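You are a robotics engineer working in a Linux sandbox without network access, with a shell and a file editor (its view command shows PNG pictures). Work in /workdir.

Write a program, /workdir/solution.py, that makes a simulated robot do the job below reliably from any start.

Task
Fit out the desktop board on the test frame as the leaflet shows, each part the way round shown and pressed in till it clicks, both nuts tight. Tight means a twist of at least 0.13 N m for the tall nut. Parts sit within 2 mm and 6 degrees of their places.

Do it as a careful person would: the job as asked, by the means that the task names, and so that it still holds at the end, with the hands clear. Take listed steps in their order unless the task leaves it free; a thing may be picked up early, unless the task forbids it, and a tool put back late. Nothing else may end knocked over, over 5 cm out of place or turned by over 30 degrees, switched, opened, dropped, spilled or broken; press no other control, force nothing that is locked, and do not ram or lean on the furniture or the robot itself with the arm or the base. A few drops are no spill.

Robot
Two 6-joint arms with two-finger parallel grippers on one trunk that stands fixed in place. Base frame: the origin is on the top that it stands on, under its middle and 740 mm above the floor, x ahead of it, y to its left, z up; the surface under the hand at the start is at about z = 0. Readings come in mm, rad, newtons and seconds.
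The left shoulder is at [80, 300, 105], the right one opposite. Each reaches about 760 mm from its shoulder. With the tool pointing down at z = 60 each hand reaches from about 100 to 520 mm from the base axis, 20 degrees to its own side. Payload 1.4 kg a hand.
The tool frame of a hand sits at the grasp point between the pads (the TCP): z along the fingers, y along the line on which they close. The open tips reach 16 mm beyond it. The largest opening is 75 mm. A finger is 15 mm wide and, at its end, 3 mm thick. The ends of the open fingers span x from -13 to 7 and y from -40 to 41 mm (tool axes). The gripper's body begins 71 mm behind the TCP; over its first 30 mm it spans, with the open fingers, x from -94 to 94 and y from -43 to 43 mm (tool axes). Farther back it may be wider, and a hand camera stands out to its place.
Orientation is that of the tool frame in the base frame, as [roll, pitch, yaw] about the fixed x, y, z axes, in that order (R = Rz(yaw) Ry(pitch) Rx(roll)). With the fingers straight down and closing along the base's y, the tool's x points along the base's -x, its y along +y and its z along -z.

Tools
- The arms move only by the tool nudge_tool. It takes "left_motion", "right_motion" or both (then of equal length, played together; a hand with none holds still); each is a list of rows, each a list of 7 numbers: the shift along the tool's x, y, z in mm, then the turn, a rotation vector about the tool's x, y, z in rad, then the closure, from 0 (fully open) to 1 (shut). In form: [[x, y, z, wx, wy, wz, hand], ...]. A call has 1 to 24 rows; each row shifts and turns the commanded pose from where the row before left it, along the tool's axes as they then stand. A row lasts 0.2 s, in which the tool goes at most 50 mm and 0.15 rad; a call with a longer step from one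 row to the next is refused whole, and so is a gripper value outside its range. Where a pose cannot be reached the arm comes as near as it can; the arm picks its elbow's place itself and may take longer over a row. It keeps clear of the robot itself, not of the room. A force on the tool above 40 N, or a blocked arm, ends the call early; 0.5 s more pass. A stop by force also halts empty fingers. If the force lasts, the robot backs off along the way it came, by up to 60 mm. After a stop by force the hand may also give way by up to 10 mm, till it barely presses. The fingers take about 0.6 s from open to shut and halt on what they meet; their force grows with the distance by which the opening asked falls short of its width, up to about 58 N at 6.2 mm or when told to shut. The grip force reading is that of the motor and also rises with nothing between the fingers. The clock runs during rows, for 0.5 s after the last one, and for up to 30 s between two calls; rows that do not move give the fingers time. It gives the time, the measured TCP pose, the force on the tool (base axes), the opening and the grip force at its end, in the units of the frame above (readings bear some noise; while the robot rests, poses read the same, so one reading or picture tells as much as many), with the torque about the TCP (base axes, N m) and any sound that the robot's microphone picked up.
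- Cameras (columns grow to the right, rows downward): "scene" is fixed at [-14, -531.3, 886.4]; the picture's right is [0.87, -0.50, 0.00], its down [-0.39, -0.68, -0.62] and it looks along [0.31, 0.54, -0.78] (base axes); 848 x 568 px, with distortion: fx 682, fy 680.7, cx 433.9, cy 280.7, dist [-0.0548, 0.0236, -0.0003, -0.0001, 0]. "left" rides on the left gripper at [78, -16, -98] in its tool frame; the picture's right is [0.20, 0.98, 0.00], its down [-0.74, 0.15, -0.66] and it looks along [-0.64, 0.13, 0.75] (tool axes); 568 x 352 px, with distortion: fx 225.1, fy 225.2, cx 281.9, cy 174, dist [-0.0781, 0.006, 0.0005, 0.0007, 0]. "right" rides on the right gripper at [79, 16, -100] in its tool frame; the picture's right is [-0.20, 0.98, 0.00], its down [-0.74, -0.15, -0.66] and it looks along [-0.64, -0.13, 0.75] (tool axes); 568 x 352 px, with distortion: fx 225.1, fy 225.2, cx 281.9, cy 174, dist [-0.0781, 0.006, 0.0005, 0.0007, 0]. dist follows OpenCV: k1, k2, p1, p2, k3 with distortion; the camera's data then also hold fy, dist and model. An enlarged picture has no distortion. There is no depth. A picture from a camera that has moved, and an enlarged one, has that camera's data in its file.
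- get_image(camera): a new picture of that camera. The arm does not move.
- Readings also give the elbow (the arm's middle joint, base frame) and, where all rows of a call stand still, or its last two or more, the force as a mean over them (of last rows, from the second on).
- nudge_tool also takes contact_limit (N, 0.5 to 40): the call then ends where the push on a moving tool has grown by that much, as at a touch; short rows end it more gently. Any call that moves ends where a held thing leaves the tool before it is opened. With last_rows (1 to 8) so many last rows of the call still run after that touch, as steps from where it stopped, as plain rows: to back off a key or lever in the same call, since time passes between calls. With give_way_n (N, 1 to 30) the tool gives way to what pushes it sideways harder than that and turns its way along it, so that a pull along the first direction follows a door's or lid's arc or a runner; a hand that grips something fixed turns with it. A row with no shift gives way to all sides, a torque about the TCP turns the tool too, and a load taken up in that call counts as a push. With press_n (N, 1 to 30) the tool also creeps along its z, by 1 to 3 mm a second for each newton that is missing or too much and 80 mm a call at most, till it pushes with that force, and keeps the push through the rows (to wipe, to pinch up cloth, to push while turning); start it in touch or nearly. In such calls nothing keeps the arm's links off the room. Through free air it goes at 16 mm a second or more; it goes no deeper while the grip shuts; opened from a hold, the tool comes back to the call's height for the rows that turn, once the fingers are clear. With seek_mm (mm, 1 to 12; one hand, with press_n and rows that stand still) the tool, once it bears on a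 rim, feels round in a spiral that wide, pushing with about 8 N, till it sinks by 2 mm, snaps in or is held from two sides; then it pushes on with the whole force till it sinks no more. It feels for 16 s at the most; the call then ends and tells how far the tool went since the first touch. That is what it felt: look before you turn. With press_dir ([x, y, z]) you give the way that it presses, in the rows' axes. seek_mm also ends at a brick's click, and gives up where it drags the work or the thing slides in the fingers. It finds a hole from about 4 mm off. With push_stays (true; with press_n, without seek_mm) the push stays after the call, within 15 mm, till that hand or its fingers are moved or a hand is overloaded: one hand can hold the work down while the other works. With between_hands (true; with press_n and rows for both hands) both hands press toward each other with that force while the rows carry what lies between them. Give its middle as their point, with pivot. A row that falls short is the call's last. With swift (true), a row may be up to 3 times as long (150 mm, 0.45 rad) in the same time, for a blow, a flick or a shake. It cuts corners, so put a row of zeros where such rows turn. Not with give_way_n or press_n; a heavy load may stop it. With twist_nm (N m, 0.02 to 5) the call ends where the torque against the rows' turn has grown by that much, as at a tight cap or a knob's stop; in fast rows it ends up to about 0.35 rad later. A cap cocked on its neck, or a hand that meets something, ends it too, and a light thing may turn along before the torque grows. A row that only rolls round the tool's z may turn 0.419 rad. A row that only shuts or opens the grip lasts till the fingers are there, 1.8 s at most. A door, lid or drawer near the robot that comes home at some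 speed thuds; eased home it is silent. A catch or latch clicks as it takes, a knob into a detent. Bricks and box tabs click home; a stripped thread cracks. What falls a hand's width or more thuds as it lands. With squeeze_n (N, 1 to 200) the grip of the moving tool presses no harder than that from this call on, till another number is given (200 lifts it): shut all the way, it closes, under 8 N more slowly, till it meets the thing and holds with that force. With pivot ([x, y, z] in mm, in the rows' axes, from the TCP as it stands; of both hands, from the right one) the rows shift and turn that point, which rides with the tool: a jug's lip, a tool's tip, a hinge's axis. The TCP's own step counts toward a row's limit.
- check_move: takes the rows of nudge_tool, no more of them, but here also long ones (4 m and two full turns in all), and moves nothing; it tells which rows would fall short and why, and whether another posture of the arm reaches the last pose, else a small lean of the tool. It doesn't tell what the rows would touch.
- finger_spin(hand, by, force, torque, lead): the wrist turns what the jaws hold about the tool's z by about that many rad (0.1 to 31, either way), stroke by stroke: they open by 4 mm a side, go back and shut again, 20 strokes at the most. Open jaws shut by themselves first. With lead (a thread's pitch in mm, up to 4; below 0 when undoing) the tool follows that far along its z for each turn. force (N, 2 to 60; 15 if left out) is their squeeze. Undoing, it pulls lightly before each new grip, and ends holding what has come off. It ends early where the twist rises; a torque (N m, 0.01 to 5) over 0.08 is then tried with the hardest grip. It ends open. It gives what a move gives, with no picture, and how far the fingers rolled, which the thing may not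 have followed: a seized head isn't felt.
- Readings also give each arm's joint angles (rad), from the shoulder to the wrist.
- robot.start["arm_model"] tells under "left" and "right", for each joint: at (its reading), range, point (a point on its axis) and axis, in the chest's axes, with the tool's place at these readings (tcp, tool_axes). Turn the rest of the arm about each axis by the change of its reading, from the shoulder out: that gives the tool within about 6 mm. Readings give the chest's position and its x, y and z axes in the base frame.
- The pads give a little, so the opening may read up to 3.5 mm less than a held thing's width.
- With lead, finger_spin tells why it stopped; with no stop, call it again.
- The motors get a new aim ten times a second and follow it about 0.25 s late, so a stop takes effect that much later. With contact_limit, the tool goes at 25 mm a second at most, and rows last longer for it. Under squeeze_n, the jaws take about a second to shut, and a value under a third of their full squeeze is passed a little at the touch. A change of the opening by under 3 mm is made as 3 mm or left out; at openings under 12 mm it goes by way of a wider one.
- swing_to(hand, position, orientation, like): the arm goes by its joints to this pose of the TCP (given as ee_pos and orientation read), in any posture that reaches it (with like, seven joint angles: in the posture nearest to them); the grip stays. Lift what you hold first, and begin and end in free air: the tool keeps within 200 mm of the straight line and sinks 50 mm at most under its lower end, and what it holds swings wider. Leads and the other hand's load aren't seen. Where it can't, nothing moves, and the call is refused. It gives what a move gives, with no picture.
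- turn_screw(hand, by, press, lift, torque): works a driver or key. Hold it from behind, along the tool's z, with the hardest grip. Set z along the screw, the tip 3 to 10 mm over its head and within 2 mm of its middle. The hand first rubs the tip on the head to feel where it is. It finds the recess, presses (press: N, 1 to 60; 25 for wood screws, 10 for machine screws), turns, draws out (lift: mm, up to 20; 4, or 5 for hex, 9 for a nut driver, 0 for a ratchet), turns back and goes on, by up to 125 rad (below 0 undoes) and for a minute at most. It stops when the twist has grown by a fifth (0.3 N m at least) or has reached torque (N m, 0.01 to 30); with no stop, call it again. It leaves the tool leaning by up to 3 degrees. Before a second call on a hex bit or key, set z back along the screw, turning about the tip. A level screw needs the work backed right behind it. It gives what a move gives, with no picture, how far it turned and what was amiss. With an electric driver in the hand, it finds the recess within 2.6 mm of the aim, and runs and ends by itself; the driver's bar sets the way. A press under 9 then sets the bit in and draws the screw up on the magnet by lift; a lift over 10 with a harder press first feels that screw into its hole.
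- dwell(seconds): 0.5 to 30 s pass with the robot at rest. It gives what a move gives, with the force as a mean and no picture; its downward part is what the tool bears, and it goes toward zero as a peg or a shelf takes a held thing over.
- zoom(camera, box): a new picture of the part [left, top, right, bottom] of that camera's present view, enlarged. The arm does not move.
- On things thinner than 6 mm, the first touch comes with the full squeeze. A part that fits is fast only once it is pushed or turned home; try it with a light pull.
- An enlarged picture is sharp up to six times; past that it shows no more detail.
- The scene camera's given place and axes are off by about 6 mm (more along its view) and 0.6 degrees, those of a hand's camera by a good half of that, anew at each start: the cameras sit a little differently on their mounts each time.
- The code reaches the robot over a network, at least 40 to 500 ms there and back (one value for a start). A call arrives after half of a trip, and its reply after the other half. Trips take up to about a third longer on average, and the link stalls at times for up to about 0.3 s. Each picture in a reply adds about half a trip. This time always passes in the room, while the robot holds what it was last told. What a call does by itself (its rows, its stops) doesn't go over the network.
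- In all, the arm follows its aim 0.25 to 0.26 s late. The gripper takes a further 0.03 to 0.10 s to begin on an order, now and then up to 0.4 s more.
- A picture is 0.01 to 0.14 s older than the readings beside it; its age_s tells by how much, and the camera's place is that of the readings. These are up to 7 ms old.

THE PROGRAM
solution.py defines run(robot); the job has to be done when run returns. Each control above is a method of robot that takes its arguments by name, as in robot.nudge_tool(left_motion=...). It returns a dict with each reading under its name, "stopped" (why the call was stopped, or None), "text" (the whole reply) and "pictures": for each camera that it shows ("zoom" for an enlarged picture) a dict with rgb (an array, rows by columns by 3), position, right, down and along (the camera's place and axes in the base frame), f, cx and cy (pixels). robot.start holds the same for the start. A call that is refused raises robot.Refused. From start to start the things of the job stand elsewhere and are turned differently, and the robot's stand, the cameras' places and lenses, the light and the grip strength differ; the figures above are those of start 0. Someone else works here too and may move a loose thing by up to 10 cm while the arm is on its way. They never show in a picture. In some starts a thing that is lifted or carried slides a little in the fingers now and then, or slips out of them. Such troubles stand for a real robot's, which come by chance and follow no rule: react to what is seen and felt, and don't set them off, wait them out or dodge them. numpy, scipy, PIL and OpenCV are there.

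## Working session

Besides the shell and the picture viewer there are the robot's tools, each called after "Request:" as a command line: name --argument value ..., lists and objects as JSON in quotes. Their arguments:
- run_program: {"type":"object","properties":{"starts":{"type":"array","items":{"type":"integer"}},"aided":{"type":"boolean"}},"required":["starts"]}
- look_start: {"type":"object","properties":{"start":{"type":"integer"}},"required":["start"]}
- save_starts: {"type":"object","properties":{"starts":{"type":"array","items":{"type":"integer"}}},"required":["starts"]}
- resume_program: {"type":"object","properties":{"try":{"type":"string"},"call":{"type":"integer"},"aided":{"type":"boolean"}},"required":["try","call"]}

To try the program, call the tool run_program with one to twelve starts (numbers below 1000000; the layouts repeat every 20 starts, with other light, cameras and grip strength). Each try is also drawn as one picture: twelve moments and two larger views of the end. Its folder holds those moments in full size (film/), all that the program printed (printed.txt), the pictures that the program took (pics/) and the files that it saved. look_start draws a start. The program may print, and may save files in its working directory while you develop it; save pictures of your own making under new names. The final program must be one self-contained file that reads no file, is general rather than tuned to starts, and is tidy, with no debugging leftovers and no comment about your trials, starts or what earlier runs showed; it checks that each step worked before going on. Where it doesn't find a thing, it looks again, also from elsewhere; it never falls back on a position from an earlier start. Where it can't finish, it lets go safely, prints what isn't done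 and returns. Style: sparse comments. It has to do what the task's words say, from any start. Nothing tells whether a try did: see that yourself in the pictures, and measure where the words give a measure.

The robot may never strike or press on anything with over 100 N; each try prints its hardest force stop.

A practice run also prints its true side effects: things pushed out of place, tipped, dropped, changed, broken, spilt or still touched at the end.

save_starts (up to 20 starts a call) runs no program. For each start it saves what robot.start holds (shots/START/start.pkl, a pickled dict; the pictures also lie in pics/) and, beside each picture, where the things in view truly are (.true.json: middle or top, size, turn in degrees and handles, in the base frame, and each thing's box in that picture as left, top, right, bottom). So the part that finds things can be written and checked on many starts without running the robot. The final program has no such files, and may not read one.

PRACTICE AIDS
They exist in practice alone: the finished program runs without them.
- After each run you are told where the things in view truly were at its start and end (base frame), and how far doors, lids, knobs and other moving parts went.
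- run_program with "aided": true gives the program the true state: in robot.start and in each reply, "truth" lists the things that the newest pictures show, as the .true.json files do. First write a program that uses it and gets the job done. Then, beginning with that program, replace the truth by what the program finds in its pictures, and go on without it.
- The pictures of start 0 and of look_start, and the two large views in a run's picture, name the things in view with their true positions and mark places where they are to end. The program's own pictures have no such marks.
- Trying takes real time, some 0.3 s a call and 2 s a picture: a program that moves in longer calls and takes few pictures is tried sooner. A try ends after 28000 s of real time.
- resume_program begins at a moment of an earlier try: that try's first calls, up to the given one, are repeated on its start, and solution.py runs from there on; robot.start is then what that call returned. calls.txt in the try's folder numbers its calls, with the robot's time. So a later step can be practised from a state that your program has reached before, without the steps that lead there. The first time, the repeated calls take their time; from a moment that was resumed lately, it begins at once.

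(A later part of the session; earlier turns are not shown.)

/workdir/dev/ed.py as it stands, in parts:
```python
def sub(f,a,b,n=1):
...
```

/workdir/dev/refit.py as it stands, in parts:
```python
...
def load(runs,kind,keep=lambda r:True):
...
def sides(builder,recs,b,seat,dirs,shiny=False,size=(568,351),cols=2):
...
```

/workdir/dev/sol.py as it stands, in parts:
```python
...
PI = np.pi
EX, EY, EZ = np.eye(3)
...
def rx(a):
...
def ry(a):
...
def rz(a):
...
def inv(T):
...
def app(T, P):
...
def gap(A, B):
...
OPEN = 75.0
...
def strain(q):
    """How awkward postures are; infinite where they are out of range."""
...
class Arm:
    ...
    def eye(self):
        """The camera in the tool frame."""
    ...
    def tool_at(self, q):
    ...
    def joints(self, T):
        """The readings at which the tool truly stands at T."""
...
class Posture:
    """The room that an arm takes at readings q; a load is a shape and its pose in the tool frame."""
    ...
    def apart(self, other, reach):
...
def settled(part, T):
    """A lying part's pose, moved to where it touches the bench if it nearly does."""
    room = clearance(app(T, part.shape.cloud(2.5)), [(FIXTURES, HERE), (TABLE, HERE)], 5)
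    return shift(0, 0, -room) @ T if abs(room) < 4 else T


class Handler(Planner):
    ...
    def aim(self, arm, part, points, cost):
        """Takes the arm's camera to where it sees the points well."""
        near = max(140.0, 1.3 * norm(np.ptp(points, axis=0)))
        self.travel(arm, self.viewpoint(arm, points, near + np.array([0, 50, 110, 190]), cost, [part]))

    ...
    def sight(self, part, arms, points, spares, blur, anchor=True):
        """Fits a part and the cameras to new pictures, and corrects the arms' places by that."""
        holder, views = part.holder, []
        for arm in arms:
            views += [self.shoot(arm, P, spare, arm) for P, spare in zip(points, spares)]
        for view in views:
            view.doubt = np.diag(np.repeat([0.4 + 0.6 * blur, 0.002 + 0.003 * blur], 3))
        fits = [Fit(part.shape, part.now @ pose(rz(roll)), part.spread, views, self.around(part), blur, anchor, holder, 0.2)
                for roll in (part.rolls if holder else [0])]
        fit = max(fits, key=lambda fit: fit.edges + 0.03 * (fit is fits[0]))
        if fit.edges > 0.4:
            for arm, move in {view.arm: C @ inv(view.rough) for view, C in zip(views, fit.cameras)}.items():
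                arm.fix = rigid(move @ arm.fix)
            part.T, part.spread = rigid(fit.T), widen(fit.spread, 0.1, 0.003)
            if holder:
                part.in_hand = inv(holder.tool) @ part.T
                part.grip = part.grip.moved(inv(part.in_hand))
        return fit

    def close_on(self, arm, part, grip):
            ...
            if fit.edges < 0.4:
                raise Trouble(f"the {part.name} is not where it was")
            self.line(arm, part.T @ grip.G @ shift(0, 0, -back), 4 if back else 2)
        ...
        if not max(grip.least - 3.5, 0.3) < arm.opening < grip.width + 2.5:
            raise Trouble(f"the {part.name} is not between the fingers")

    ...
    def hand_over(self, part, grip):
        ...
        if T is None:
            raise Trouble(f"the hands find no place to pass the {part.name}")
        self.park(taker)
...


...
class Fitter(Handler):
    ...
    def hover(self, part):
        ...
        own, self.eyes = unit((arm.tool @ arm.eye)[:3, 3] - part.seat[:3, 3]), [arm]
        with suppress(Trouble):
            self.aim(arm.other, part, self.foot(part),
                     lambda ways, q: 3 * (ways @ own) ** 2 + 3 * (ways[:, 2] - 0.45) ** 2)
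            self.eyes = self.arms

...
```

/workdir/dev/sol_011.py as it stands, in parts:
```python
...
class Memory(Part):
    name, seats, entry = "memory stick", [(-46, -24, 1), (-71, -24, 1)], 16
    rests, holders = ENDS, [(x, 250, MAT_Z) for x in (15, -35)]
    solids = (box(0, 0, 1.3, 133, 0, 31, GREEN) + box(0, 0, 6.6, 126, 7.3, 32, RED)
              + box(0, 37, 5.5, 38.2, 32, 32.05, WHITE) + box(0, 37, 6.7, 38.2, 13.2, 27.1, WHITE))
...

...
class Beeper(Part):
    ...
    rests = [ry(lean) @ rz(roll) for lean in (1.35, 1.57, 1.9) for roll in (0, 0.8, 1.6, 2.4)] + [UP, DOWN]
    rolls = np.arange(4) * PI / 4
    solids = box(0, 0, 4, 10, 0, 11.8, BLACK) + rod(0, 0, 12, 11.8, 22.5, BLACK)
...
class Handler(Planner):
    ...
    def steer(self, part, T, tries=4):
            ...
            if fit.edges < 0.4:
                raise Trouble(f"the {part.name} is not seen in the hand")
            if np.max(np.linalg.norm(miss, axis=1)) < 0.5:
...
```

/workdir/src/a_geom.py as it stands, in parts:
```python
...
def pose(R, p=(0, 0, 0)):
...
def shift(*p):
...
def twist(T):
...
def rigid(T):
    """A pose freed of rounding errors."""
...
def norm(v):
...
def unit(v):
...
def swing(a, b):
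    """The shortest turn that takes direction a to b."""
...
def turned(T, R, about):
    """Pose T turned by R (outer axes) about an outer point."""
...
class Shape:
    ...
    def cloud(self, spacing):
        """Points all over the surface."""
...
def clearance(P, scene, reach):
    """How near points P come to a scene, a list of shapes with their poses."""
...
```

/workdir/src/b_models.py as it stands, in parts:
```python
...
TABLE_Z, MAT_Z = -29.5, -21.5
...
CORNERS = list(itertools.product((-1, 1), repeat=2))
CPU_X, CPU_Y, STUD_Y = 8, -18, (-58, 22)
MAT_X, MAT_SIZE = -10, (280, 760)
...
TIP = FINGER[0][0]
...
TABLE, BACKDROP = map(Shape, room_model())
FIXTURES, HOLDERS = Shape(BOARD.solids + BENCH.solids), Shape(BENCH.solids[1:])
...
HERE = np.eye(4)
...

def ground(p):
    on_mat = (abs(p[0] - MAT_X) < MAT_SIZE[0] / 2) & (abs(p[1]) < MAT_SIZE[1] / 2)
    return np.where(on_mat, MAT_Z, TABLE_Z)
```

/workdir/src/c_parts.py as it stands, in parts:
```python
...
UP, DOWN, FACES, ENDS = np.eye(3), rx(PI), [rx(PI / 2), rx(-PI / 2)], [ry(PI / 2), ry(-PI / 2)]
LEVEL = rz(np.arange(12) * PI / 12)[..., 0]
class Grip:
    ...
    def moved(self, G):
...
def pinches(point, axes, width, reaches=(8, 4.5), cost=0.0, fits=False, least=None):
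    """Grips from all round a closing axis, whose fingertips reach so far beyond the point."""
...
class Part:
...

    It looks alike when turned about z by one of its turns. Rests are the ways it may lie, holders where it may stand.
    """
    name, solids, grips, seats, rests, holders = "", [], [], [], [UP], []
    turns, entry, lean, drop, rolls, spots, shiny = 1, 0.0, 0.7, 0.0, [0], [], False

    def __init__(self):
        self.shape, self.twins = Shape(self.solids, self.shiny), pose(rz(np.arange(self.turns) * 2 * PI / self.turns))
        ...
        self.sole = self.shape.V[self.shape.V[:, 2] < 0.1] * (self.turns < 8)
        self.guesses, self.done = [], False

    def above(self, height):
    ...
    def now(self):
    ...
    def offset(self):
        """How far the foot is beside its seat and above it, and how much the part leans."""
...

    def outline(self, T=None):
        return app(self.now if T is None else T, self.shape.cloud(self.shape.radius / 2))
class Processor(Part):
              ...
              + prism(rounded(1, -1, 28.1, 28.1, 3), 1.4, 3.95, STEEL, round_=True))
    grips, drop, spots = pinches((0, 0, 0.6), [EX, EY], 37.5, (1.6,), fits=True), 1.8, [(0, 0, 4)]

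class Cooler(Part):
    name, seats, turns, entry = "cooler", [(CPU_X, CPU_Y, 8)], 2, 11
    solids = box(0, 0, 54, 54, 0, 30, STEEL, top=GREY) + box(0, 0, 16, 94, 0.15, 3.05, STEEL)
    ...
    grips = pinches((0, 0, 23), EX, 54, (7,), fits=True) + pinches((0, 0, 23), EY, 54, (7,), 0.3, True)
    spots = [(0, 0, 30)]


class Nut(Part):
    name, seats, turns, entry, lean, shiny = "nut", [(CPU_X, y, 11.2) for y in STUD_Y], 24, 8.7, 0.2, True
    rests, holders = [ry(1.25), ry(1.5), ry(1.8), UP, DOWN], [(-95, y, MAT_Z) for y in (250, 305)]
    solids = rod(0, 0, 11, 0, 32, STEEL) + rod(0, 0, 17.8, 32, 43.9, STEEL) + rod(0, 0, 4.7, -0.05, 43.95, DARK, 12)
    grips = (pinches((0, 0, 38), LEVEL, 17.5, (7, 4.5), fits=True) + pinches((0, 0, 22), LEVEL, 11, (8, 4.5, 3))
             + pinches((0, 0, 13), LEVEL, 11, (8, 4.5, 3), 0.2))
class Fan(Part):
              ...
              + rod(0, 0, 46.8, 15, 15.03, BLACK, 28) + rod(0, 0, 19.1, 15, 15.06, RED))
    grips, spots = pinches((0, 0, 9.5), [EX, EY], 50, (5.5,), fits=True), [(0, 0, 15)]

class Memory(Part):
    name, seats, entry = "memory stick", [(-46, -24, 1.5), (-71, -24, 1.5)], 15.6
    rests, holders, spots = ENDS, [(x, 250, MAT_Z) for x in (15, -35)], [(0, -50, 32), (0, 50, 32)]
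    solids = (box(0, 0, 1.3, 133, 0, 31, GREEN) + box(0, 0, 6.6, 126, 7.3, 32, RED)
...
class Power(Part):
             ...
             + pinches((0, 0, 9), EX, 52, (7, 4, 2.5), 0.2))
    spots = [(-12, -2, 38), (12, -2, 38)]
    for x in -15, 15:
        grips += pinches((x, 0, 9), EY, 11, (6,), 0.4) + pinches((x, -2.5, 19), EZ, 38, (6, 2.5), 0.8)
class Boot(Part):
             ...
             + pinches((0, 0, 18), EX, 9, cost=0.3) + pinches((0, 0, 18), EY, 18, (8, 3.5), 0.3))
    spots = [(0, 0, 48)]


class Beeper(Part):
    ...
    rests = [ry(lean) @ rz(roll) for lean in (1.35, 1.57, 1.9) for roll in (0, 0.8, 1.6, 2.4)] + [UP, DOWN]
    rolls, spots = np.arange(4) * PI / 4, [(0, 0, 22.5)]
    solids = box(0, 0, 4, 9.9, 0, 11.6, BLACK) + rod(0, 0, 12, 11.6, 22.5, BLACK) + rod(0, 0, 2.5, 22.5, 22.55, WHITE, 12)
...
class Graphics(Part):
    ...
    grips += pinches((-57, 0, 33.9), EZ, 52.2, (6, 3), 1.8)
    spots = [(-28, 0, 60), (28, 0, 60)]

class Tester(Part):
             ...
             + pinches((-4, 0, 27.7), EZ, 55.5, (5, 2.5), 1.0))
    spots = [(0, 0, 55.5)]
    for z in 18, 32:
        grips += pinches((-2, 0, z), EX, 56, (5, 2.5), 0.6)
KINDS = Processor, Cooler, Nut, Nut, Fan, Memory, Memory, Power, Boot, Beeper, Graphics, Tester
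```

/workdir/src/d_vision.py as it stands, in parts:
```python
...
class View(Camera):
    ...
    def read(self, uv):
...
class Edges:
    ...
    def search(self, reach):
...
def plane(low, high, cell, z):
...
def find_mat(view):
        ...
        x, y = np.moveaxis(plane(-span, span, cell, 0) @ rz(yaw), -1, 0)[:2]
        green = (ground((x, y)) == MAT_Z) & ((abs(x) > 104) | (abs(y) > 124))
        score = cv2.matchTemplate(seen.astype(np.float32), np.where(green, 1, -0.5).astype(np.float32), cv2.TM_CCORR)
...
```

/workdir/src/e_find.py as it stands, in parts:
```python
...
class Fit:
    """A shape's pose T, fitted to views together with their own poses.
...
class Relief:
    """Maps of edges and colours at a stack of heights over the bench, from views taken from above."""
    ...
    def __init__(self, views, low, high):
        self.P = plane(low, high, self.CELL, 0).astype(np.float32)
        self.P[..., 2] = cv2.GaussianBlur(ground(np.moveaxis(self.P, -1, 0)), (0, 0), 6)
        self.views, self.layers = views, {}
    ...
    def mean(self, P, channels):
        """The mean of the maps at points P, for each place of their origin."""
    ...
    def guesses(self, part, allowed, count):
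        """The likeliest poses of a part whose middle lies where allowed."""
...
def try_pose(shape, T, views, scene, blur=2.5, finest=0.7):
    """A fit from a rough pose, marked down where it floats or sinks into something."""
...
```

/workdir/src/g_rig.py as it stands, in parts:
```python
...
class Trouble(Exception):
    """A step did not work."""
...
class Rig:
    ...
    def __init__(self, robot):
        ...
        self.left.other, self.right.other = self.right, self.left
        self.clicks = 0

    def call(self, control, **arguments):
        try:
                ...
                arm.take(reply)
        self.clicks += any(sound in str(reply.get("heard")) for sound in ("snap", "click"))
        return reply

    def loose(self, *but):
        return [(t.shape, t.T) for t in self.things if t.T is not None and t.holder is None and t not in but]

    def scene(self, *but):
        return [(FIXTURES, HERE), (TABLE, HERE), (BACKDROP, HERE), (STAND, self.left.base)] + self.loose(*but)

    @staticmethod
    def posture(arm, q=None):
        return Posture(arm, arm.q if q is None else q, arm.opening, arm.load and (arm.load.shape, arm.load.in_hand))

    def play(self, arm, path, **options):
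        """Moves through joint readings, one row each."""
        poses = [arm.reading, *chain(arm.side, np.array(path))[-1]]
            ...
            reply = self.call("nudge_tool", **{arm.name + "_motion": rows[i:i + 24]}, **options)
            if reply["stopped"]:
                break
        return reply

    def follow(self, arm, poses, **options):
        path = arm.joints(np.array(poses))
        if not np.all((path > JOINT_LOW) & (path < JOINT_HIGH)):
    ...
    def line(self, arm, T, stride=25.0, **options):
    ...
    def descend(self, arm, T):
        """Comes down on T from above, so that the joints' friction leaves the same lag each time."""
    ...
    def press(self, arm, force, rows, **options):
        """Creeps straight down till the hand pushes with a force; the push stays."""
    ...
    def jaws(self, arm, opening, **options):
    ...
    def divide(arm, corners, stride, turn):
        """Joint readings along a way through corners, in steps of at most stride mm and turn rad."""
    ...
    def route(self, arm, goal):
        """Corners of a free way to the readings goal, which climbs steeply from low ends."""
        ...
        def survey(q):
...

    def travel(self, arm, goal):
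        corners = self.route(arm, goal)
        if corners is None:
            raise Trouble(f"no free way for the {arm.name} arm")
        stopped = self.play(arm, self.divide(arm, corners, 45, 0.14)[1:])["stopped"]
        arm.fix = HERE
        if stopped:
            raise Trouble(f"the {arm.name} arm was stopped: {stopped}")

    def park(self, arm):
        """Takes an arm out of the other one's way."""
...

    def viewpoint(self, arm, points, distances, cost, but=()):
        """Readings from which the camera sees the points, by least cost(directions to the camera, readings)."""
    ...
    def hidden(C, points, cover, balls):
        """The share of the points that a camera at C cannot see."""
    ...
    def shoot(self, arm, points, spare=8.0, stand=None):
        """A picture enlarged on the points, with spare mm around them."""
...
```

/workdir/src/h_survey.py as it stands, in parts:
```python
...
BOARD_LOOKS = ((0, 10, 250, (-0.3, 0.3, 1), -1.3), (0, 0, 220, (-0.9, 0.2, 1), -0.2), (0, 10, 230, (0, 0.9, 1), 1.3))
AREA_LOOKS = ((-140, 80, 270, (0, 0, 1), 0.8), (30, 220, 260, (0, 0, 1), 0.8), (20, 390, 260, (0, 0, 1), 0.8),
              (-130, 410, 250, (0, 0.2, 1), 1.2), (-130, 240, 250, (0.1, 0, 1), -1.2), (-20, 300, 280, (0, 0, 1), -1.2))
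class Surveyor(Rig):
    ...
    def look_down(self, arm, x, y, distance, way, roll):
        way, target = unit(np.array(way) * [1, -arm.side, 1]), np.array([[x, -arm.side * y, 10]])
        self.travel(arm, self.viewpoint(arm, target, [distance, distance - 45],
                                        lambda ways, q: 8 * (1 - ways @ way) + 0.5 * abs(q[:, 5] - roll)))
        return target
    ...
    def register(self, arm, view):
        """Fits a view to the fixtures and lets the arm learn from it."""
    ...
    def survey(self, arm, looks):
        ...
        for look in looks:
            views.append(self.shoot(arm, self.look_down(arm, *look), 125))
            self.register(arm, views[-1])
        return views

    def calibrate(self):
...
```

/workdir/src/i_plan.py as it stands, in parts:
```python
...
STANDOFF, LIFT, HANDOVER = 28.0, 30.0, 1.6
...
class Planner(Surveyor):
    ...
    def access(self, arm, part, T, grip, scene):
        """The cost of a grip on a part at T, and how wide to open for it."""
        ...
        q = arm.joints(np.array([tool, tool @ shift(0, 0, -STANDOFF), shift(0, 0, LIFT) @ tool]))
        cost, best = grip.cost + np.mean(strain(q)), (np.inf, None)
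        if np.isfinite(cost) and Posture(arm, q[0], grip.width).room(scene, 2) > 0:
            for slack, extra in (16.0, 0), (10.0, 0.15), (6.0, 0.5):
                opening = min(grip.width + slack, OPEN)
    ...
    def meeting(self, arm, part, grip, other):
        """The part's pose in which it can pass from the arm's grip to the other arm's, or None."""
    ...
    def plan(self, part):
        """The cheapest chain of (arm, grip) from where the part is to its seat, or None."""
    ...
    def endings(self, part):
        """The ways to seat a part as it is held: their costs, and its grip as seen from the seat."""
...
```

```bash
cd /workdir && python3 - <<'E'
import sys; sys.path.insert(0,'dev')
from ed import sub
# ---- parts
sub('src/c_parts.py','''    It looks alike when turned about z by one of its turns. Rests are the ways it may lie, holders where it may stand.
    """
    name, solids, grips, seats, rests, holders = "", [], [], [], [UP], []
    turns, entry, lean, drop, rolls, spots, shiny = 1, 0.0, 0.7, 0.0, [0], [], False
''','''    It looks alike when turned about z by one of its turns. Rests are the ways it may lie, holders where it may stand.
    A part that snaps is pressed home in one of its holds; the others are pressed on their top.
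    """
    name, solids, grips, seats, rests, holders, holds = "", [], [], [], [UP], [], []
    turns, entry, lean, drop, rolls, shiny, snaps = 1, 0.0, 0.7, 0.0, [0], False, True
''')
sub('src/c_parts.py','''        self.guesses, self.done = [], False
''','''        self.guesses, self.lost, self.clicked, self.done = [], False, False, False
''')
sub('src/c_parts.py','''    def outline(self, T=None):''','''    def entered(self):
        aside, above, lean = self.offset()
        return aside < 1.7 and above < self.entry - 0.7 and lean < 0.14

    def outline(self, T=None):''')
sub('src/c_parts.py','''    grips, drop, spots = pinches((0, 0, 0.6), [EX, EY], 37.5, (1.6,), fits=True), 1.8, [(0, 0, 4)]''',
 '''    grips, drop, snaps = pinches((0, 0, 0.6), [EX, EY], 37.5, (1.6,), fits=True), 1.5, False''')
sub('src/c_parts.py','''    name, seats, turns, entry = "cooler", [(CPU_X, CPU_Y, 8)], 2, 11''','''    name, seats, turns, entry, snaps = "cooler", [(CPU_X, CPU_Y, 8.2)], 2, 11, False''')
sub('src/c_parts.py','''    spots = [(0, 0, 30)]\n''','')
sub('src/c_parts.py','''    grips, spots = pinches((0, 0, 9.5), [EX, EY], 50, (5.5,), fits=True), [(0, 0, 15)]''','''    grips, snaps = pinches((0, 0, 9.5), [EX, EY], 50, (5.5,), fits=True), False''')
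sub('src/c_parts.py','''    rests, holders, spots = ENDS, [(x, 250, MAT_Z) for x in (15, -35)], [(0, -50, 32), (0, 50, 32)]''',
 '''    rests, holders = ENDS, [(x, 250, MAT_Z) for x in (15, -35)]
    holds = [pinches((0, y, 24), EX, 6.6, (7,)) for y in (-53, 53)]''')
sub('src/c_parts.py','''    spots = [(-12, -2, 38), (12, -2, 38)]\n''','')
sub('src/c_parts.py','''    spots = [(0, 0, 48)]\n''','')
sub('src/c_parts.py','''    rolls, spots = np.arange(4) * PI / 4, [(0, 0, 22.5)]''','''    rolls = np.arange(4) * PI / 4''')
sub('src/c_parts.py','''    spots = [(-28, 0, 60), (28, 0, 60)]''','''    holds = [pinches((x, -4.95, 49), EY, 11.5, (8,)) for x in (-28, 20)]''')
sub('src/c_parts.py','''    spots = [(0, 0, 55.5)]\n''','')
sub('src/c_parts.py','''(7, 4.5), fits=True) + pinches((0, 0, 22)''','''(7, 4.5), fits=True) + pinches((0, 0, 22)''')
sub('src/c_parts.py','pinches((0, 0, 38), LEVEL, 17.5,','pinches((0, 0, 38), LEVEL, 17.8,')
sub('src/c_parts.py','''    rests, holders = [ry(1.25), ry(1.5), ry(1.8), UP, DOWN], [(-95, y, MAT_Z) for y in (250, 305)]''',
 '''    rests, holders, snaps = [ry(1.5), ry(1.25), ry(1.8), UP, DOWN], [(-95, y, MAT_Z) for y in (250, 305)], False''')
# ---- ground
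sub('src/b_models.py','''def ground(p):
    on_mat = (abs(p[0] - MAT_X) < MAT_SIZE[0] / 2) & (abs(p[1]) < MAT_SIZE[1] / 2)
    return np.where(on_mat, MAT_Z, TABLE_Z)''','''def ground(x, y):
    on_mat = (abs(x - MAT_X) < MAT_SIZE[0] / 2) & (abs(y) < MAT_SIZE[1] / 2)
    return np.where((abs(x) < 90) & (abs(y) < 106), 2, np.where(on_mat, MAT_Z, TABLE_Z))''')
sub('src/d_vision.py',"(ground((x, y)) == MAT_Z)","(ground(x, y) == MAT_Z)")
sub('src/e_find.py',"cv2.GaussianBlur(ground(np.moveaxis(self.P, -1, 0)), (0, 0), 6)","cv2.GaussianBlur(ground(self.P[..., 0], self.P[..., 1]), (0, 0), 6)")
# ---- rig
sub('src/g_rig.py','''        self.clicks = 0

''','''        self.clicks, self.mishaps = 0, []

''')
sub('src/g_rig.py','''        self.clicks += any(sound in str(reply.get("heard")) for sound in ("snap", "click"))
        return reply
''','''        self.clicks += any(sound in str(reply.get("heard")) for sound in ("snap", "click"))
        for arm in self.arms:
            gone = arm.name + "_motion" in arguments and "left the tool" in str(reply.get("stopped"))
            if arm.load and arm.closure == 1 and (gone or arm.opening < arm.load.grip.least / 2 - 2):
                part = self.release(arm)
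                part.lost = True
                raise Trouble(f"the {part.name} has slipped out of the fingers")
        return reply

    @staticmethod
    def release(arm):
        part = arm.load
        part.T, part.holder, arm.load = part.now, None, None
        return part
''')
sub('src/g_rig.py','''for t in self.things if t.T is not None and t.holder is None and t not in but]''','''for t in self.things if t.T is not None and not (t.holder or t.lost or t in but)]''')
sub('src/g_rig.py','''            if reply["stopped"]:
                break
        return reply
''','''            if reply["stopped"]:
                if options:
                    break
                raise Trouble(f"the {arm.name} arm was {reply['stopped']}")
        return reply
''')
sub('src/g_rig.py','''    def travel(self, arm, goal):
        corners = self.route(arm, goal)
        if corners is None:
            raise Trouble(f"no free way for the {arm.name} arm")
        stopped = self.play(arm, self.divide(arm, corners, 45, 0.14)[1:])["stopped"]
        arm.fix = HERE
        if stopped:
            raise Trouble(f"the {arm.name} arm was stopped: {stopped}")
''','''    def travel(self, arm, goal, corners=None):
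        corners = corners or np.all(np.isfinite(goal)) and self.route(arm, goal)
        if not corners:
            raise Trouble(f"no free way for the {arm.name} arm")
        arm.fix = HERE
        self.play(arm, self.divide(arm, corners, 45, 0.14)[1:])
        if gap(arm.tool, arm.tool_at(goal))[0] > 20:
            raise Trouble(f"the {arm.name} arm fell short")
''')
sub('src/g_rig.py','''    def viewpoint(self, arm, points, distances, cost, but=()):''','''    def visit(self, arm, points, distances, cost, but=()):
        """Takes the camera to the best viewpoint to which there is a free way."""
        shunned = []
        for _ in range(6):
            goal = self.viewpoint(arm, points, distances, lambda ways, q: cost(ways, q) + sum(
                3 * np.exp(-np.sum((q - other) ** 2, 1) / 1.5) for other in shunned), but)
            if corners := self.route(arm, goal):
                return self.travel(arm, goal, corners)
            shunned.append(goal)
        raise Trouble(f"the {arm.name} camera finds no way to look")

    def viewpoint(self, arm, points, distances, cost, but):''')
sub('src/h_survey.py','''        self.travel(arm, self.viewpoint(arm, target, [distance, distance - 45],
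                                        lambda ways, q: 8 * (1 - ways @ way) + 0.5 * abs(q[:, 5] - roll)))''',
'''        self.visit(arm, target, [distance, distance - 45],
                   lambda ways, q: 8 * (1 - ways @ way) + 0.5 * abs(q[:, 5] - roll))''')
sub('src/h_survey.py','''            views.append(self.shoot(arm, self.look_down(arm, *look), 125))
            self.register(arm, views[-1])
''','''            with suppress(Trouble):
                views.append(self.shoot(arm, self.look_down(arm, *look), 125))
                self.register(arm, views[-1])
''')
# ---- planner
sub('src/i_plan.py','''        cost, best = grip.cost + np.mean(strain(q)), (np.inf, None)
''','''        cost, best = grip.cost + np.mean(strain(q)), (np.inf, None)
        cost += sum(2 * np.exp(-np.sum((gap(tool, T) / np.array([20, 0.5])) ** 2)) for T in self.mishaps)
''')
s=open('src/i_plan.py').read()
s+='''
    def lodgings(self, arm, part, grip):
        """Poses in which a hand can lay a part down on a free place of the mat, the handiest first."""
        R = rz(np.arange(12) * PI / 6)[:, None, None] @ np.array(part.rests)[:, None] @ part.twins[:, :3, :3]
        R = R.reshape(-1, 3, 3)
        R = R[np.argsort(R[:, 2] @ grip.G[:3, 2], kind="stable")[:48]]
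        P = (part.outline(HERE) - part.shape.centre) @ np.swapaxes(R, 1, 2)
        places = plane((-130, -350), (111, 351), 20, MAT_Z).reshape(-1, 1, 3)
        T = pose(R, places - R @ part.shape.centre - P[..., 2].min(1)[:, None] * EZ).reshape(-1, 4, 4)
        others = np.vstack([app(pose_, shape.cloud(6)) for shape, pose_ in self.loose(part) + [(HOLDERS, HERE)]])
        room = cKDTree(others[:, :2]).query((places[:, None] + P)[..., :2], distance_upper_bound=25)[0].min(-1).ravel()
        tools = T @ grip.G
        cost = (strain(arm.joints(tools)) + 2 * tools[:, 2, 2] - np.minimum(room, 25) / 10
                + np.hypot(T[:, 0, 3] + 20, abs(T[:, 1, 3]) - 230) / 150)
        cost = np.where((room > 7) & (abs(T[:, 1, 3]) > 140) & np.isfinite(cost), cost, np.inf)
        scene = self.scene(part)
        return (T[k] for k in np.argsort(cost)[:150]
                if cost[k] < np.inf and self.access(arm, part, T[k], grip, scene)[1])
'''
open('src/i_plan.py','w').write(s)
E
cat > src/j_handle.py <<'E'


# ---------------------------------------------------------------- handling parts

def widen(spread, move, turn):
    return np.linalg.cholesky(spread @ spread.T + np.diag(np.repeat([move, turn], 3) ** 2))


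def settled(part, T):
    """A lying part's pose, moved to where it touches the bench if it nearly does."""
    room = clearance(app(T, part.shape.cloud(2.5)), [(FIXTURES, HERE), (TABLE, HERE)], 5)
    return shift(0, 0, -room) @ T if abs(room) < 4 and ground(*T[:2, 3]) < 0 else T


def slides(part):
    """Poses that a held part may have after sliding between the pads."""
    pads = part.holder.tool @ shift(0, 0, 10)
    return [pads @ pose(ry(turn), move) @ inv(pads) @ part.now
            for turn in (0, 0.2, -0.2, 0.5, -0.5) for move in (0 * EZ, 6 * EZ, -5 * EZ, 6 * EX, -6 * EX)][1:]


class Handler(Planner):
    """Picks parts up, passes them between the hands and lays them down, by sight."""

    def around(self, part):
        return [(TABLE, HERE)] + self.loose(part)

    def nearer_arm(self, p):
        return self.left if app(inv(self.left.base), p)[1] > 0 else self.right

    def aim(self, arm, part, points, cost):
        """Takes the arm's camera to where it sees the points well."""
        near = max(140.0, 1.3 * norm(np.ptp(points, axis=0)))
        self.visit(arm, points, near + np.array([0, 50, 110, 190]), cost, [part])

    def inspect(self, part):
        """Fits a part that is not held to two close pictures from different sides."""
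        arm = self.nearer_arm(part.T[:3, 3])
        self.park(arm.other)
        views, points, first = [], part.outline(), np.zeros(3)
        for _ in range(2):
            self.aim(arm, part, points, lambda ways, q: 6 * (ways[:, 2] - 0.8) ** 2 + 3 * (ways @ first - 0.45) ** 2)
            views.append(self.shoot(arm, points, 18))
            first = unit(views[-1].C[:3, 3] - points.mean(0))
        return max((try_pose(part.shape, part.T @ pose(rz(roll)), views, self.around(part), blur, 0.3)
                    for roll in part.rolls for blur in (2.5, 5)), key=lambda fit: fit.quality)

    def sight(self, part, arms, points, spares, blur, anchor=True):
        """Fits a part and the cameras to new pictures, and corrects the arms' places by that."""
        holder, views = part.holder, []
        for arm in arms:
            views += [self.shoot(arm, P, spare, arm) for P, spare in zip(points, spares)]
        for view in views:
            view.doubt = np.diag(np.repeat([0.4 + 0.6 * blur, 0.002 + 0.003 * blur], 3))

        def fit_from(T, spread, blur):
            return Fit(part.shape, T, spread, views, self.around(part), blur, anchor, holder, 0.2)

        fits = [fit_from(part.now @ pose(rz(roll)), part.spread, blur) for roll in (part.rolls if holder else [0])]
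        fit = max(fits, key=lambda fit: fit.edges + 0.03 * (fit is fits[0]))
        if holder and fit.edges < 0.6:
            other = max((fit_from(T, widen(part.spread, 2, 0.06), 2.5) for T in slides(part)), key=lambda f: f.edges)
            fit = other if other.edges > fit.edges + 0.06 else fit
        fit.good = fit.edges > 0.45 and fit.colours > 0.25
        if fit.good:
            for arm, move in {view.arm: C @ inv(view.rough) for view, C in zip(views, fit.cameras)}.items():
                arm.fix = rigid(move @ arm.fix)
            part.T, part.spread = rigid(fit.T), widen(fit.spread, 0.1, 0.003)
            if holder:
                part.in_hand = inv(holder.tool) @ part.T
                part.grip = part.grip.moved(inv(part.in_hand))
        return fit

    def close_on(self, arm, part, grip):
        """Takes an open hand from its standoff to the grip, by sight, and shuts it: gently, then hard."""
        for back in 12, 0:
            if not self.sight(part, [arm] + [part.holder] * bool(part.holder), [part.outline()], [10],
                              2.5 if back else 1, part.holder is None).good:
                raise Trouble(f"the {part.name} is not where it was")
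            self.line(arm, part.T @ grip.G @ shift(0, 0, -back), 4 if back else 2)
        for squeeze in 9, 200:
            if self.jaws(arm, 0, squeeze_n=squeeze)["stopped"] or arm.opening > grip.width + 3.5:
                raise Trouble(f"the fingers do not shut on the {part.name}")
        if arm.opening < grip.least - 4:
            raise Trouble(f"the {part.name} is not between the fingers")

    def take_up(self, arm, part, grip):
        if part.holder:
            part.holder.load = None
        pads = inv(arm.tool) @ part.T @ grip.G
        pads = turned(pads, swing(pads[:3, 1], EY), app(pads, 8 * EZ))
        pads[1, 3] = 0
        arm.load, part.holder, part.in_hand, part.grip = part, arm, pads @ inv(grip.G), grip
        part.spread = widen(part.spread, 1.0, 0.04)

    def check_hold(self, part):
        """Measures how a part sits in the hand, with the other hand's camera too if need be."""
        arm = part.holder
        if self.sight(part, [arm], [part.outline()], [10], 2, False).good:
            return
        own = unit((arm.tool @ arm.eye)[:3, 3] - part.now[:3, 3])
        self.aim(arm.other, part, part.outline(), lambda ways, q: 3 * (ways @ own) ** 2)
        if not self.sight(part, self.arms, [part.outline()], [25], 3, False).good:
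            if arm.opening > 1:
                self.lay_down(part)
            else:
                self.release(arm)
            part.lost = True
            raise Trouble(f"the {part.name} is not seen in the hand")

    def grasp(self, part, arm, grip):
        opening = self.access(arm, part, part.T, grip, self.scene(part))[1]
        self.park(arm.other)
        self.jaws(arm, opening)
        self.mishaps.append(part.T @ grip.G)
        self.travel(arm, arm.joints(part.T @ grip.G @ shift(0, 0, -STANDOFF)))
        self.close_on(arm, part, grip)
        self.take_up(arm, part, grip)

    def pick(self, part, arm, grip):
        self.grasp(part, arm, grip)
        self.line(arm, shift(0, 0, LIFT) @ arm.tool, 6)
        self.check_hold(part)
        self.mishaps.pop()

    def hand_over(self, part, grip):
        giver, taker = part.holder, part.holder.other
        T = self.meeting(giver, part, part.grip, grip)
        if T is None:
            raise Trouble(f"the hands find no place to pass the {part.name}")
        self.park(taker)
        self.travel(giver, giver.joints(T @ part.grip.G))
        part.T = part.now
        self.jaws(taker, min(grip.width + 12, OPEN))
        self.travel(taker, taker.joints(part.T @ grip.G @ shift(0, 0, -STANDOFF - 10)))
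        self.close_on(taker, part, grip)
        self.take_up(taker, part, grip)
        self.jaws(giver, min(giver.opening + 14, OPEN))
        self.line(giver, giver.tool @ shift(0, 0, -STANDOFF - 10), 10)
        self.check_hold(part)

    def let_go(self, part):
        arm = part.holder
        opening = self.access(arm, part, shift(0, 0, 1) @ part.now, part.grip, self.scene(part))[1]
        self.release(arm)
        self.jaws(arm, opening or min(part.grip.width + 7, OPEN))
        self.line(arm, arm.tool @ shift(0, 0, -STANDOFF), 8)

    def lay_down(self, part):
        """Puts a held part on the mat, if possible where a way to its seat starts."""
        arm, T = part.holder, None
        places = list(itertools.islice(self.lodgings(arm, part, part.grip), 5))
        if not places:
            raise Trouble(f"there is no place to lay the {part.name}")
        for part.T in places:
            part.holder = None
            T, part.holder = T if T is not None or self.plan(part) is None else part.T, arm
        T = places[0] if T is None else T
        self.park(arm.other)
        self.travel(arm, arm.joints(shift(0, 0, LIFT) @ T @ part.grip.G))
        self.line(arm, shift(0, 0, 1.5) @ T @ part.grip.G, 3)
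        self.let_go(part)
E
cat > src/k_fit.py <<'E'


# ---------------------------------------------------------------- fitting parts

PITCH, STROKE, TIGHT = 0.7, 0.143, 0.25


class Fitter(Handler):
    """Brings held parts into their sockets, presses them home and tightens the nuts."""
    eyes = ()

    @staticmethod
    def foot(part):
        """Points around the part's foot, from its socket's rim up to where it hovers."""
        P = part.shape.cloud(part.shape.radius / 3)
        P = P[P[:, 2] < 9] * [1, 1, 0]
        return np.vstack([app(part.above(height), P) for height in (part.entry, part.entry + 10)])

    def watch(self, part, blur=1.2):
        """Measures a part at its socket."""
        part.spread = widen(part.spread, 0.3 * blur, 0.008 * blur)
        points = [np.vstack([part.outline(), self.foot(part)]), self.foot(part)]
        if not any(self.sight(part, self.eyes, points, [30, 5], b).good for b in (blur, 4)):
            raise Trouble(f"the {part.name} is not seen at its socket")
        return part.offset()

    def second_eye(self, arm, part):
        """Brings the other hand's camera to where it sees the socket from another side."""
        own, self.eyes = unit((arm.tool @ arm.eye)[:3, 3] - part.seat[:3, 3]), [arm]
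        with suppress(Trouble):
            self.aim(arm.other, part, self.foot(part),
                     lambda ways, q: 3 * (ways @ own) ** 2 + 3 * (ways[:, 2] - 0.45) ** 2)
            self.eyes = self.arms

    def hover(self, part):
        """Carries the part over its socket."""
        arm, grip = part.holder, self.endings(part)[0][1]
        part.grip, part.in_hand = grip, inv(grip.G)
        part.spread = widen(np.zeros((6, 6)), 0.8, 0.025)
        self.park(arm.other)
        self.travel(arm, arm.joints(part.above(part.entry + 24) @ grip.G))
        self.check_hold(part)
        self.line(arm, part.above(part.entry + 7) @ part.grip.G, 3)
        part.spread = widen(part.spread, 0.8, 0.02)
        self.second_eye(arm, part)

    def steer(self, part, height):
        """Lines a held part up with its socket, at a height over its seat."""
        arm = part.holder
        for k in range(8):
            aside, above, lean = self.watch(part, 1.2 if k else 2.5)
            if aside < 0.55 + 0.1 * k and lean < 0.02 + 0.003 * k and abs(above - height) < 2.5:
                return
            T = part.above(height) @ part.grip.G
            if k and aside < 2.5:
                T[:2, 3] -= 0.45 * (part.seat - part.T)[:2, 3]
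            self.descend(arm, T)
        raise Trouble(f"the {part.name} does not line up with its socket")

    def insert(self, part):
        arm = part.holder
        for _ in range(4):
            self.steer(part, part.entry + 3)
            if part.drop:
                self.line(arm, shift(0, 0, part.drop - part.offset()[1]) @ arm.tool, 1)
            else:
                self.press(arm, 6, 6 + int(part.entry / 2))
            aside, above, _ = self.watch(part, 2.5)
            if part.entered() or part.drop and aside < 1 and above < part.entry + 0.6:
                return
            self.line(arm, shift(0, 0, max(part.entry + 6 - above, 4)) @ arm.tool, 2)
        raise Trouble(f"the {part.name} does not enter its socket")

    def push(self, part, arm, most):
        """Presses ever harder till the part clicks, and takes the push off again."""
        clicks = self.clicks
        for force in 14, 22, 30:
            if force <= most and self.clicks == clicks:
                self.press(arm, force, 8)
        for _ in range(int(most - 30)):
            if self.clicks > clicks or norm(arm.force) > 37:
                break
            self.line(arm, shift(0, 0, -1.5) @ arm.tool, 0.6)
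        part.clicked |= self.clicks > clicks
        self.press(arm, 1, 6)

    def regrip(self, part, grips):
        """Takes hold of a part that stands in its socket, and sets it upright."""
        options = [(cost, arm, grip) for arm in self.arms
                   for cost, grip in self.options(arm, part, part.T, grips, True, 4)]
        if not options:
            raise Trouble(f"no hand can take hold of the {part.name}")
        _, arm, grip = min(options, key=lambda option: option[0])
        self.grasp(part, arm, grip)
        self.mishaps.pop()
        self.second_eye(arm, part)
        if self.watch(part)[2] > 0.03:
            self.line(arm, turned(arm.tool, swing(part.T[:3, 2], EZ), part.T[:3, 3]), 1)
        return arm

    def fingertips(self, part, spot):
        """The arm and the pose for pressing on a spot with shut fingers."""
        leans = [rx(a) @ ry(b) for a, b in itertools.product(np.arange(-4, 5) * 0.13, repeat=2)]
        R = (np.array(leans)[:, None] @ rz(np.arange(12) * PI / 6) @ ry(PI)).reshape(-1, 3, 3)
        T = pose(R, spot) @ shift(-0.7, 0, -TIP)
        q = np.array([arm.joints(T) for arm in self.arms])
        cost = np.nan_to_num(8 * (1 - R[:, 2, 2] ** 2) + strain(q) + 0.1 * abs(q[..., 5]), nan=np.inf, posinf=np.inf)
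        for k in np.argsort(cost, None)[:200]:
            i, j = divmod(k, len(T))
            if cost[i, j] < np.inf and Posture(self.arms[i], q[i, j], 0).room(self.scene(part), 3) > 2:
                return self.arms[i], T[j]
        raise Trouble(f"no fingertip can press the {part.name}")

    def poke(self, part, most):
        """Presses on the middle of a part's top."""
        spot = part.shape.high[2] * EZ
        arm, T = self.fingertips(part, app(part.T, spot))
        self.park(arm.other)
        self.jaws(arm, 0)
        self.travel(arm, arm.joints(shift(0, 0, 20) @ T))
        self.eyes = [arm]
        for height in 8, 1:
            self.watch(part, 2)
            self.line(arm, pose(T[:3, :3], app(part.T, spot) + height * EZ) @ shift(-0.7, 0, -TIP), 2)
        self.push(part, arm, most)
        self.line(arm, shift(0, 0, 30) @ arm.tool, 6)
        self.second_eye(arm, part)

    def sweep(self, part):
        """An arm, and the tool's poses in a nut's frame for the longest clockwise stroke it can make."""
        G = pose(rz(-STROKE * np.arange(44)) @ ry(PI), 33 * EZ) @ shift(1, 0, -TIP)
        scene, costs = self.scene(part), []
        for arm in self.arms:
            costs.append([strain(q) if np.isfinite(strain(q)) and Posture(arm, q, 28).room(scene, 2) > 1 else np.inf
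                          for q in arm.joints(part.seat @ G)])
        for length in 25, 19, 13, 8:
            strokes = (np.arange(len(G))[:, None] + np.arange(length)) % len(G)
            total = np.array(costs)[:, strokes].sum(-1)
            i, k = np.unravel_index(total.argmin(), total.shape)
            if total[i, k] < np.inf:
                return self.arms[i], G[strokes[k]]
        raise Trouble("no hand can turn the nut")

    def tighten(self, part):
        """Runs a nut down stroke by stroke, till it twice withstands a firm twist."""
        arm, G = self.sweep(part)
        self.park(arm.other)
        self.jaws(arm, 28)
        self.travel(arm, arm.joints(shift(0, 0, STANDOFF) @ part.above(part.offset()[1]) @ G[0]))
        self.eyes, stops = [arm], 0
        self.line(arm, part.above(self.watch(part, 2.5)[1] + 10) @ G[0], 4)
        for _ in range(700 // len(G)):
            height = self.watch(part, 1.5)[1]
            if stops == 2 or not part.entered():
                break
            self.line(arm, part.above(height) @ G[0], 2)
            self.jaws(arm, 0, squeeze_n=200 if height < 1.1 else 15)
            if not 13 < arm.opening < 20:
                raise Trouble("the nut is not between the fingers")
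            poses = [part.above(height - 0.3 - PITCH * STROKE * k / (2 * PI)) @ T for k, T in enumerate(G)]
            stopped = "torque" in str(self.follow(arm, poses[1:], twist_nm=TIGHT)["stopped"])
            reached = int(np.argmin([gap(arm.tool, T)[1] for T in poses]))
            stops = stops + 1 if stopped and height < 1.1 and (not stops or reached * STROKE < 1.2) else int(stopped and stops > 0)
            self.jaws(arm, 28)
            self.follow(arm, [shift(0, 0, min(1 + k, 4)) @ T for k, T in enumerate(poses[reached::-1][:24])])
        self.line(arm, shift(0, 0, STANDOFF) @ arm.tool, 6)
        if stops < 2 or height > 1.1:
            raise Trouble("the nut does not come tight")
E
cat > src/l_job.py <<'E'


# ---------------------------------------------------------------- the job

ATTEMPTS = 8
BENCH_AREA, WIDE_AREA = np.array([(-240, -460), (160, 460)]), np.array([(-290, -540), (210, 540)])
WIDE_LOOKS = ((-190, 0, 280, (0.2, 0.2, 1), 0), (90, 120, 280, (-0.3, 0, 1), 0), (70, 330, 280, (-0.3, 0, 1), 0),
              (-60, 480, 280, (0, 0, 1), 0), (-210, 170, 260, (0.3, 0, 1), 0))


class Job(Fitter):
    """Finds the parts and fits them in the leaflet's order."""

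    def __init__(self, robot):
        super().__init__(robot)
        self.things = [kind() for kind in KINDS]
        for k, part in enumerate(self.things):
            part.seat = shift(part.seats[KINDS[:k].count(type(part))])

    def spot(self, parts, views, area, on_board):
        """Notes the likeliest places of parts that the views show, the big ones first."""
        relief = Relief(views, *area)
        allowed = np.float32(on_board | (ground(relief.P[..., 0], relief.P[..., 1]) < 0))
        for part in parts:
            part.T = None
        for part in sorted(parts, key=lambda part: -np.prod(part.shape.high - part.shape.low)):
            part.guesses = []
            for fit in search(part, relief, self.around(part), allowed):
                if fit.quality > 0.25 and all(np.any(gap(fit.T, T) > np.array([8, 0.5])) for T in part.guesses):
                    part.guesses.append(fit.T)
            part.T, *part.guesses = part.guesses[:4] or [None]
            part.lost = False

    def look_near(self, part, p):
        """Searches around the place where a part was last."""
        arm = self.nearer_arm(p)
        self.park(arm.other)
        looks = [(p[0] + 45 * u, -arm.side * p[1] + 45 * v, 260, (0.25 * u, 0.25 * v, 1), 0.6 * u * v) for u, v in CORNERS]
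        area = np.clip(p[:2] + [[-170], [170]], *WIDE_AREA)
        self.spot([part], self.survey(arm, looks), area, True)

    def look_everywhere(self):
        views = []
        for arm in self.arms:
            self.park(arm.other)
            views += self.survey(arm, BOARD_LOOKS + AREA_LOOKS + WIDE_LOOKS)
        self.spot([part for part in self.things if not (part.done or part.holder)], views, WIDE_AREA, True)

    def confirm(self, part):
        """Looks closely at the part's likeliest places, till it is seen at one."""
        best = 0.0, None, None
        for T in [part.T] * (part.T is not None and not part.lost) + part.guesses:
            if clearance(app(T, part.shape.centre)[None], self.loose(part), 1) > -1:
                part.T, part.lost = T, False
                with suppress(Trouble):
                    fit = self.inspect(part)
                    best = max(best, (fit.quality, fit.T, fit.spread), key=lambda found: found[0])
                    if fit.quality > 0.52:
                        break
        part.guesses, part.lost = [], best[0] < 0.42
        if not part.lost:
            part.T, part.spread = settled(part, rigid(best[1])), best[2]
        return not part.lost

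    def locate(self, part):
        last = part.T
        if not self.confirm(part) and last is not None:
            self.look_near(part, last[:3, 3])
        elif not part.lost:
            return
        if not self.confirm(part):
            self.look_everywhere()
            if not self.confirm(part):
                raise Trouble(f"the {part.name} is not to be found")

    def neighbours(self, part):
        """The loose parts that lie on a part, and those that lie near it."""
        P, others = app(part.T, part.shape.cloud(part.shape.radius / 6)), []
        for other in self.things:
            if other.T is not None and not (other is part or other.done or other.lost):
                others.append((clearance(P, [(other.shape, other.T)], 40), other))
        near = [other for room, other in sorted(others, key=lambda other: other[0]) if room < 40]
        above = pose(DOWN, P.mean(0) + 2000 * EZ)
        return [o for o in near if self.hidden(above, P, [(o.shape, o.T)], -1e4 * np.eye(3)) > 0.06], near

    def move_aside(self, part):
        """Lays a part somewhere handier, if any grip on it is to be had."""
        options = [(cost, arm, grip) for arm in self.arms
                   for cost, grip in self.options(arm, part, part.T, part.grips, False, 8)]
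        for _, arm, grip in sorted(options, key=lambda option: option[0]):
            if next(self.lodgings(arm, part, grip), None) is not None:
                self.pick(part, arm, grip)
                self.lay_down(part)
                return True
        return False

    def fetch(self, part):
        """Picks a part up; what is in the way of that is moved first."""
        for _ in range(4):
            over, near = self.neighbours(part)
            chain = None if over else self.plan(part)
            if chain:
                return self.pick(part, *chain[0])
            if over or not self.move_aside(part):
                if not any(self.confirm(other) and self.move_aside(other) for other in over + near):
                    break
            self.locate(part)
        raise Trouble(f"no hand can pick the {part.name} up")

    def bring(self, part):
        """Passes a held part on till it is held for fitting, and sets it into its socket."""
        for _ in range(6):
            chain = self.plan(part)
            if not chain or len(chain) == 1:
                break
            self.hand_over(part, chain[1][1])
        if not chain or len(chain) > 1:
            self.lay_down(part)
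            raise Trouble(f"the {part.name} has to be gripped anew")
        self.hover(part)
        self.insert(part)
        if not (part.drop or isinstance(part, Nut)):
            self.push(part, part.holder, 14 if isinstance(part, Memory) else 30)
        self.let_go(part)

    def is_home(self, part):
        aside, above, lean = self.watch(part, 2.5)
        if not part.entered():
            raise Trouble(f"the {part.name} is not in its socket")
        return above < 0.9 and lean < 0.05 and (part.clicked or not part.snaps)

    def finish(self, part):
        if isinstance(part, Nut):
            return self.tighten(part)
        if part.drop:
            self.is_home(part)
            self.poke(part, 30)
        holds = part.holds or [[grip for grip in part.grips if grip.fits]]
        for most, grips in itertools.product((30, 40, 40), holds):
            if self.is_home(part):
                return
            if part.snaps:
                self.push(part, self.regrip(part, grips), most)
                self.let_go(part)
            else:
                self.poke(part, 22)
        if not self.is_home(part):
            raise Trouble(f"the {part.name} does not go home")

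    def withdraw(self):
        """Frees the arms after a mishap: an empty hand opens a little and backs out, a full one lifts."""
        for arm in sorted(self.arms, key=lambda arm: bool(arm.load)):
            with suppress(Trouble):
                if arm.load:
                    arm.load.T = arm.load.now
                    if arm.load.clicked and arm.load.entered():
                        self.let_go(arm.load)
                    elif self.posture(arm).cloud[:, 2].min() < 25:
                        self.line(arm, shift(0, 0, LIFT) @ arm.tool, 6)
                    continue
                if arm.closure == 1:
                    self.jaws(arm, min(arm.opening + 10, OPEN))
                posture = self.posture(arm)
                if min(posture.room(self.scene(), 15), posture.apart(self.posture(arm.other), 15)) < 15:
                    self.line(arm, arm.tool @ shift(0, 0, -STANDOFF), 6)

    def attempt(self, part):
        for arm in self.arms:
            if arm.load:
                self.check_hold(arm.load)
            if arm.load not in (None, part):
                self.lay_down(arm.load)
        if not part.holder:
            self.locate(part)
            if part.entered():
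                self.eyes = [self.nearer_arm(part.T[:3, 3])]
                self.second_eye(self.eyes[0], part)
            else:
                part.clicked = False
                self.fetch(part)
        if part.holder:
            self.bring(part)
        self.finish(part)

    def fit(self, part):
        if isinstance(part, Fan):
            cooler = next(thing for thing in self.things if isinstance(thing, Cooler))
            part.seat = shift(*cooler.T[:2, 3], part.seat[2, 3])
        for _ in range(ATTEMPTS):
            try:
                self.attempt(part)
                part.done = True
                return
            except (Trouble, np.linalg.LinAlgError) as trouble:
                print(f"{part.name}: {trouble}")
                self.withdraw()
        raise Trouble(f"the {part.name} could not be fitted")

    def work(self):
        self.spot(self.things, self.calibrate(), BENCH_AREA, False)
        for part in self.things:
            self.fit(part)

    def clear_hands(self):
        self.withdraw()
        for arm in self.arms:
            with suppress(Trouble):
                if arm.load:
                    self.lay_down(arm.load)
        for arm in self.arms * 2:
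            with suppress(Trouble):
                self.park(arm)


def run(robot):
    job = Job(robot)
    try:
        job.work()
    except Trouble as trouble:
        print(f"Stopped: {trouble}.")
    job.clear_hands()
    undone = [part.name for part in job.things if not part.done]
    print("Not done: " + ", ".join(undone) + "." if undone else "The board is fitted out.")
E
python3 dev/build.py && python3 -c "
import sys; sys.path.insert(0,'dev'); import sol"; cat dev/det.py dev/pl.py
```

```text
import sys,glob,json; sys.path.insert(0,'/workdir/dev')
from dbg import *
def survey(n):
    f=sorted(glob.glob(f'/workdir/runs/*_start{n}/survey.pkl'))[-1]
    V,L,R=pickle.load(open(f,'rb'))
    for v in V: v.rgb=v.rgb.astype(np.float32)
    return V,L,R
def truth(n):
    T={}
    for f in glob.glob(f'/workdir/shots/{n}/pics/*.true.json'):
        for th in json.load(open(f))['things']: T[th['name'],tuple(th['centre'])]=th
    B=[np.array(c)+[70,315,0] for (m,c) in T if 'boot' in m] or [np.array(c)+[95,-175,0] for (m,c) in T if 'processor' in m]; B=B[0]; B[2]=29.5
    return [(m,np.array(c)-B,th) for (m,c),th in T.items()]
KEY={'processor':'processor','cooler':'finned','nut':'nut','fan':'fan','memory stick':'memory','power module':'power','boot stick':'boot','beeper':'beeper','graphics card':'graphics','test card':'test card'}
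def detect(n,verbose=True):
    V,L,R=survey(n); TR=truth(n); t=time.time()
    rel=Relief(V,(-240,-460),(160,460)); P=rel.P
    allowed=np.float32((abs(P[...,0])>100)|(abs(P[...,1])>118))
    parts=[K() for K in KINDS]; scene=[(TABLE,HERE)]; out=[]
    for p in sorted(parts,key=lambda p:-np.prod(p.shape.high-p.shape.low)):
        F=search(p,rel,scene,allowed); f=F[0]; p.T=f.T; p.fit=f; scene=scene+[(p.shape,p.T)]
        c=app(f.T,p.shape.centre); tr=[(norm(c-x),th) for m,x,th in TR if KEY[p.name] in m]
        d,th=min(tr,key=lambda a:a[0]) if tr else (-1,{'tilt':-1})
        tilt=np.degrees(angle(f.T[:3,2],EZ))
        other=[g for g in F if gap(g.T@shift(p.shape.centre),f.T@shift(p.shape.centre))[0]>12]
        bad=d>7 or abs(tilt-th['tilt'])>12
        if bad or verbose or p.name in('nut','beeper'): out.append(f"{p.name[:4]}{'!' if bad else ''} {f.quality:.2f}/{other[0].quality if other else 0:.2f}"+(f"(d{d:.0f} t{tilt:.0f}/{th['tilt']} e{f.edges:.2f} c{f.colours:.2f})" if bad or verbose else ''))
    print(n,f'{time.time()-t:.0f}s',' '.join(out),flush=True)
    pickle.dump([p.T for p in parts],open(f'/workdir/dev/det/{n}.pkl','wb'))
    return parts,V,rel
if __name__=='__main__':
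    for n in sys.argv[1:]: detect(int(n),len(sys.argv)<3)
import sys; sys.path.insert(0,'/workdir/dev')
from det import *
def gs(g): 
    p=app(g.G,[-1,0,TIP]); return f"tip{np.round(p).astype(int)} z{np.round(g.G[:3,2],1)} w{g.width}".replace('  ',' ').replace('[ ','[').replace(' 0. ',' 0 ')
def world(n):
    V,L,R=survey(n); r=Planner.__new__(Planner); r.left,r.right=r.arms=L,R; r.chance=np.random.default_rng(0)
    r.things=[K() for K in KINDS]
    for p,T in zip(r.things,pickle.load(open(f'/workdir/dev/det/{n}.pkl','rb'))): p.T=T
    for p in r.things:
        for _ in range(2): p.T=shift(0,0,-clearance(app(p.T,p.shape.cloud(2.5)),[(FIXTURES,HERE),(TABLE,HERE)],6))@p.T
    for k,p in enumerate(r.things): p.seat=shift(p.seats[sum(type(o) is type(p) for o in r.things[:k])])
    return r
if __name__=='__main__':
  for n in sys.argv[1:]:
    r=world(int(n)); out=[]; t0=time.time()
    for p in r.things:
        t=time.time(); pl=r.plan(p)
        if len(sys.argv)==2: print(p.name,f'{r.cost:.2f} {time.time()-t:.1f}s',pl and [a.name[0]+' '+gs(g) for a,g in pl])
        out.append(f"{p.name[:3]} "+(''.join(a.name[0] for a,g in pl)+f"{r.cost:.1f}/{np.degrees(angle(pl[-1][1].G[:3,2],-EZ)):.0f}" if pl else 'NONE'))
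        p.T=p.seat
    print(n,f'{time.time()-t0:.0f}s',' '.join(out),flush=True)
```

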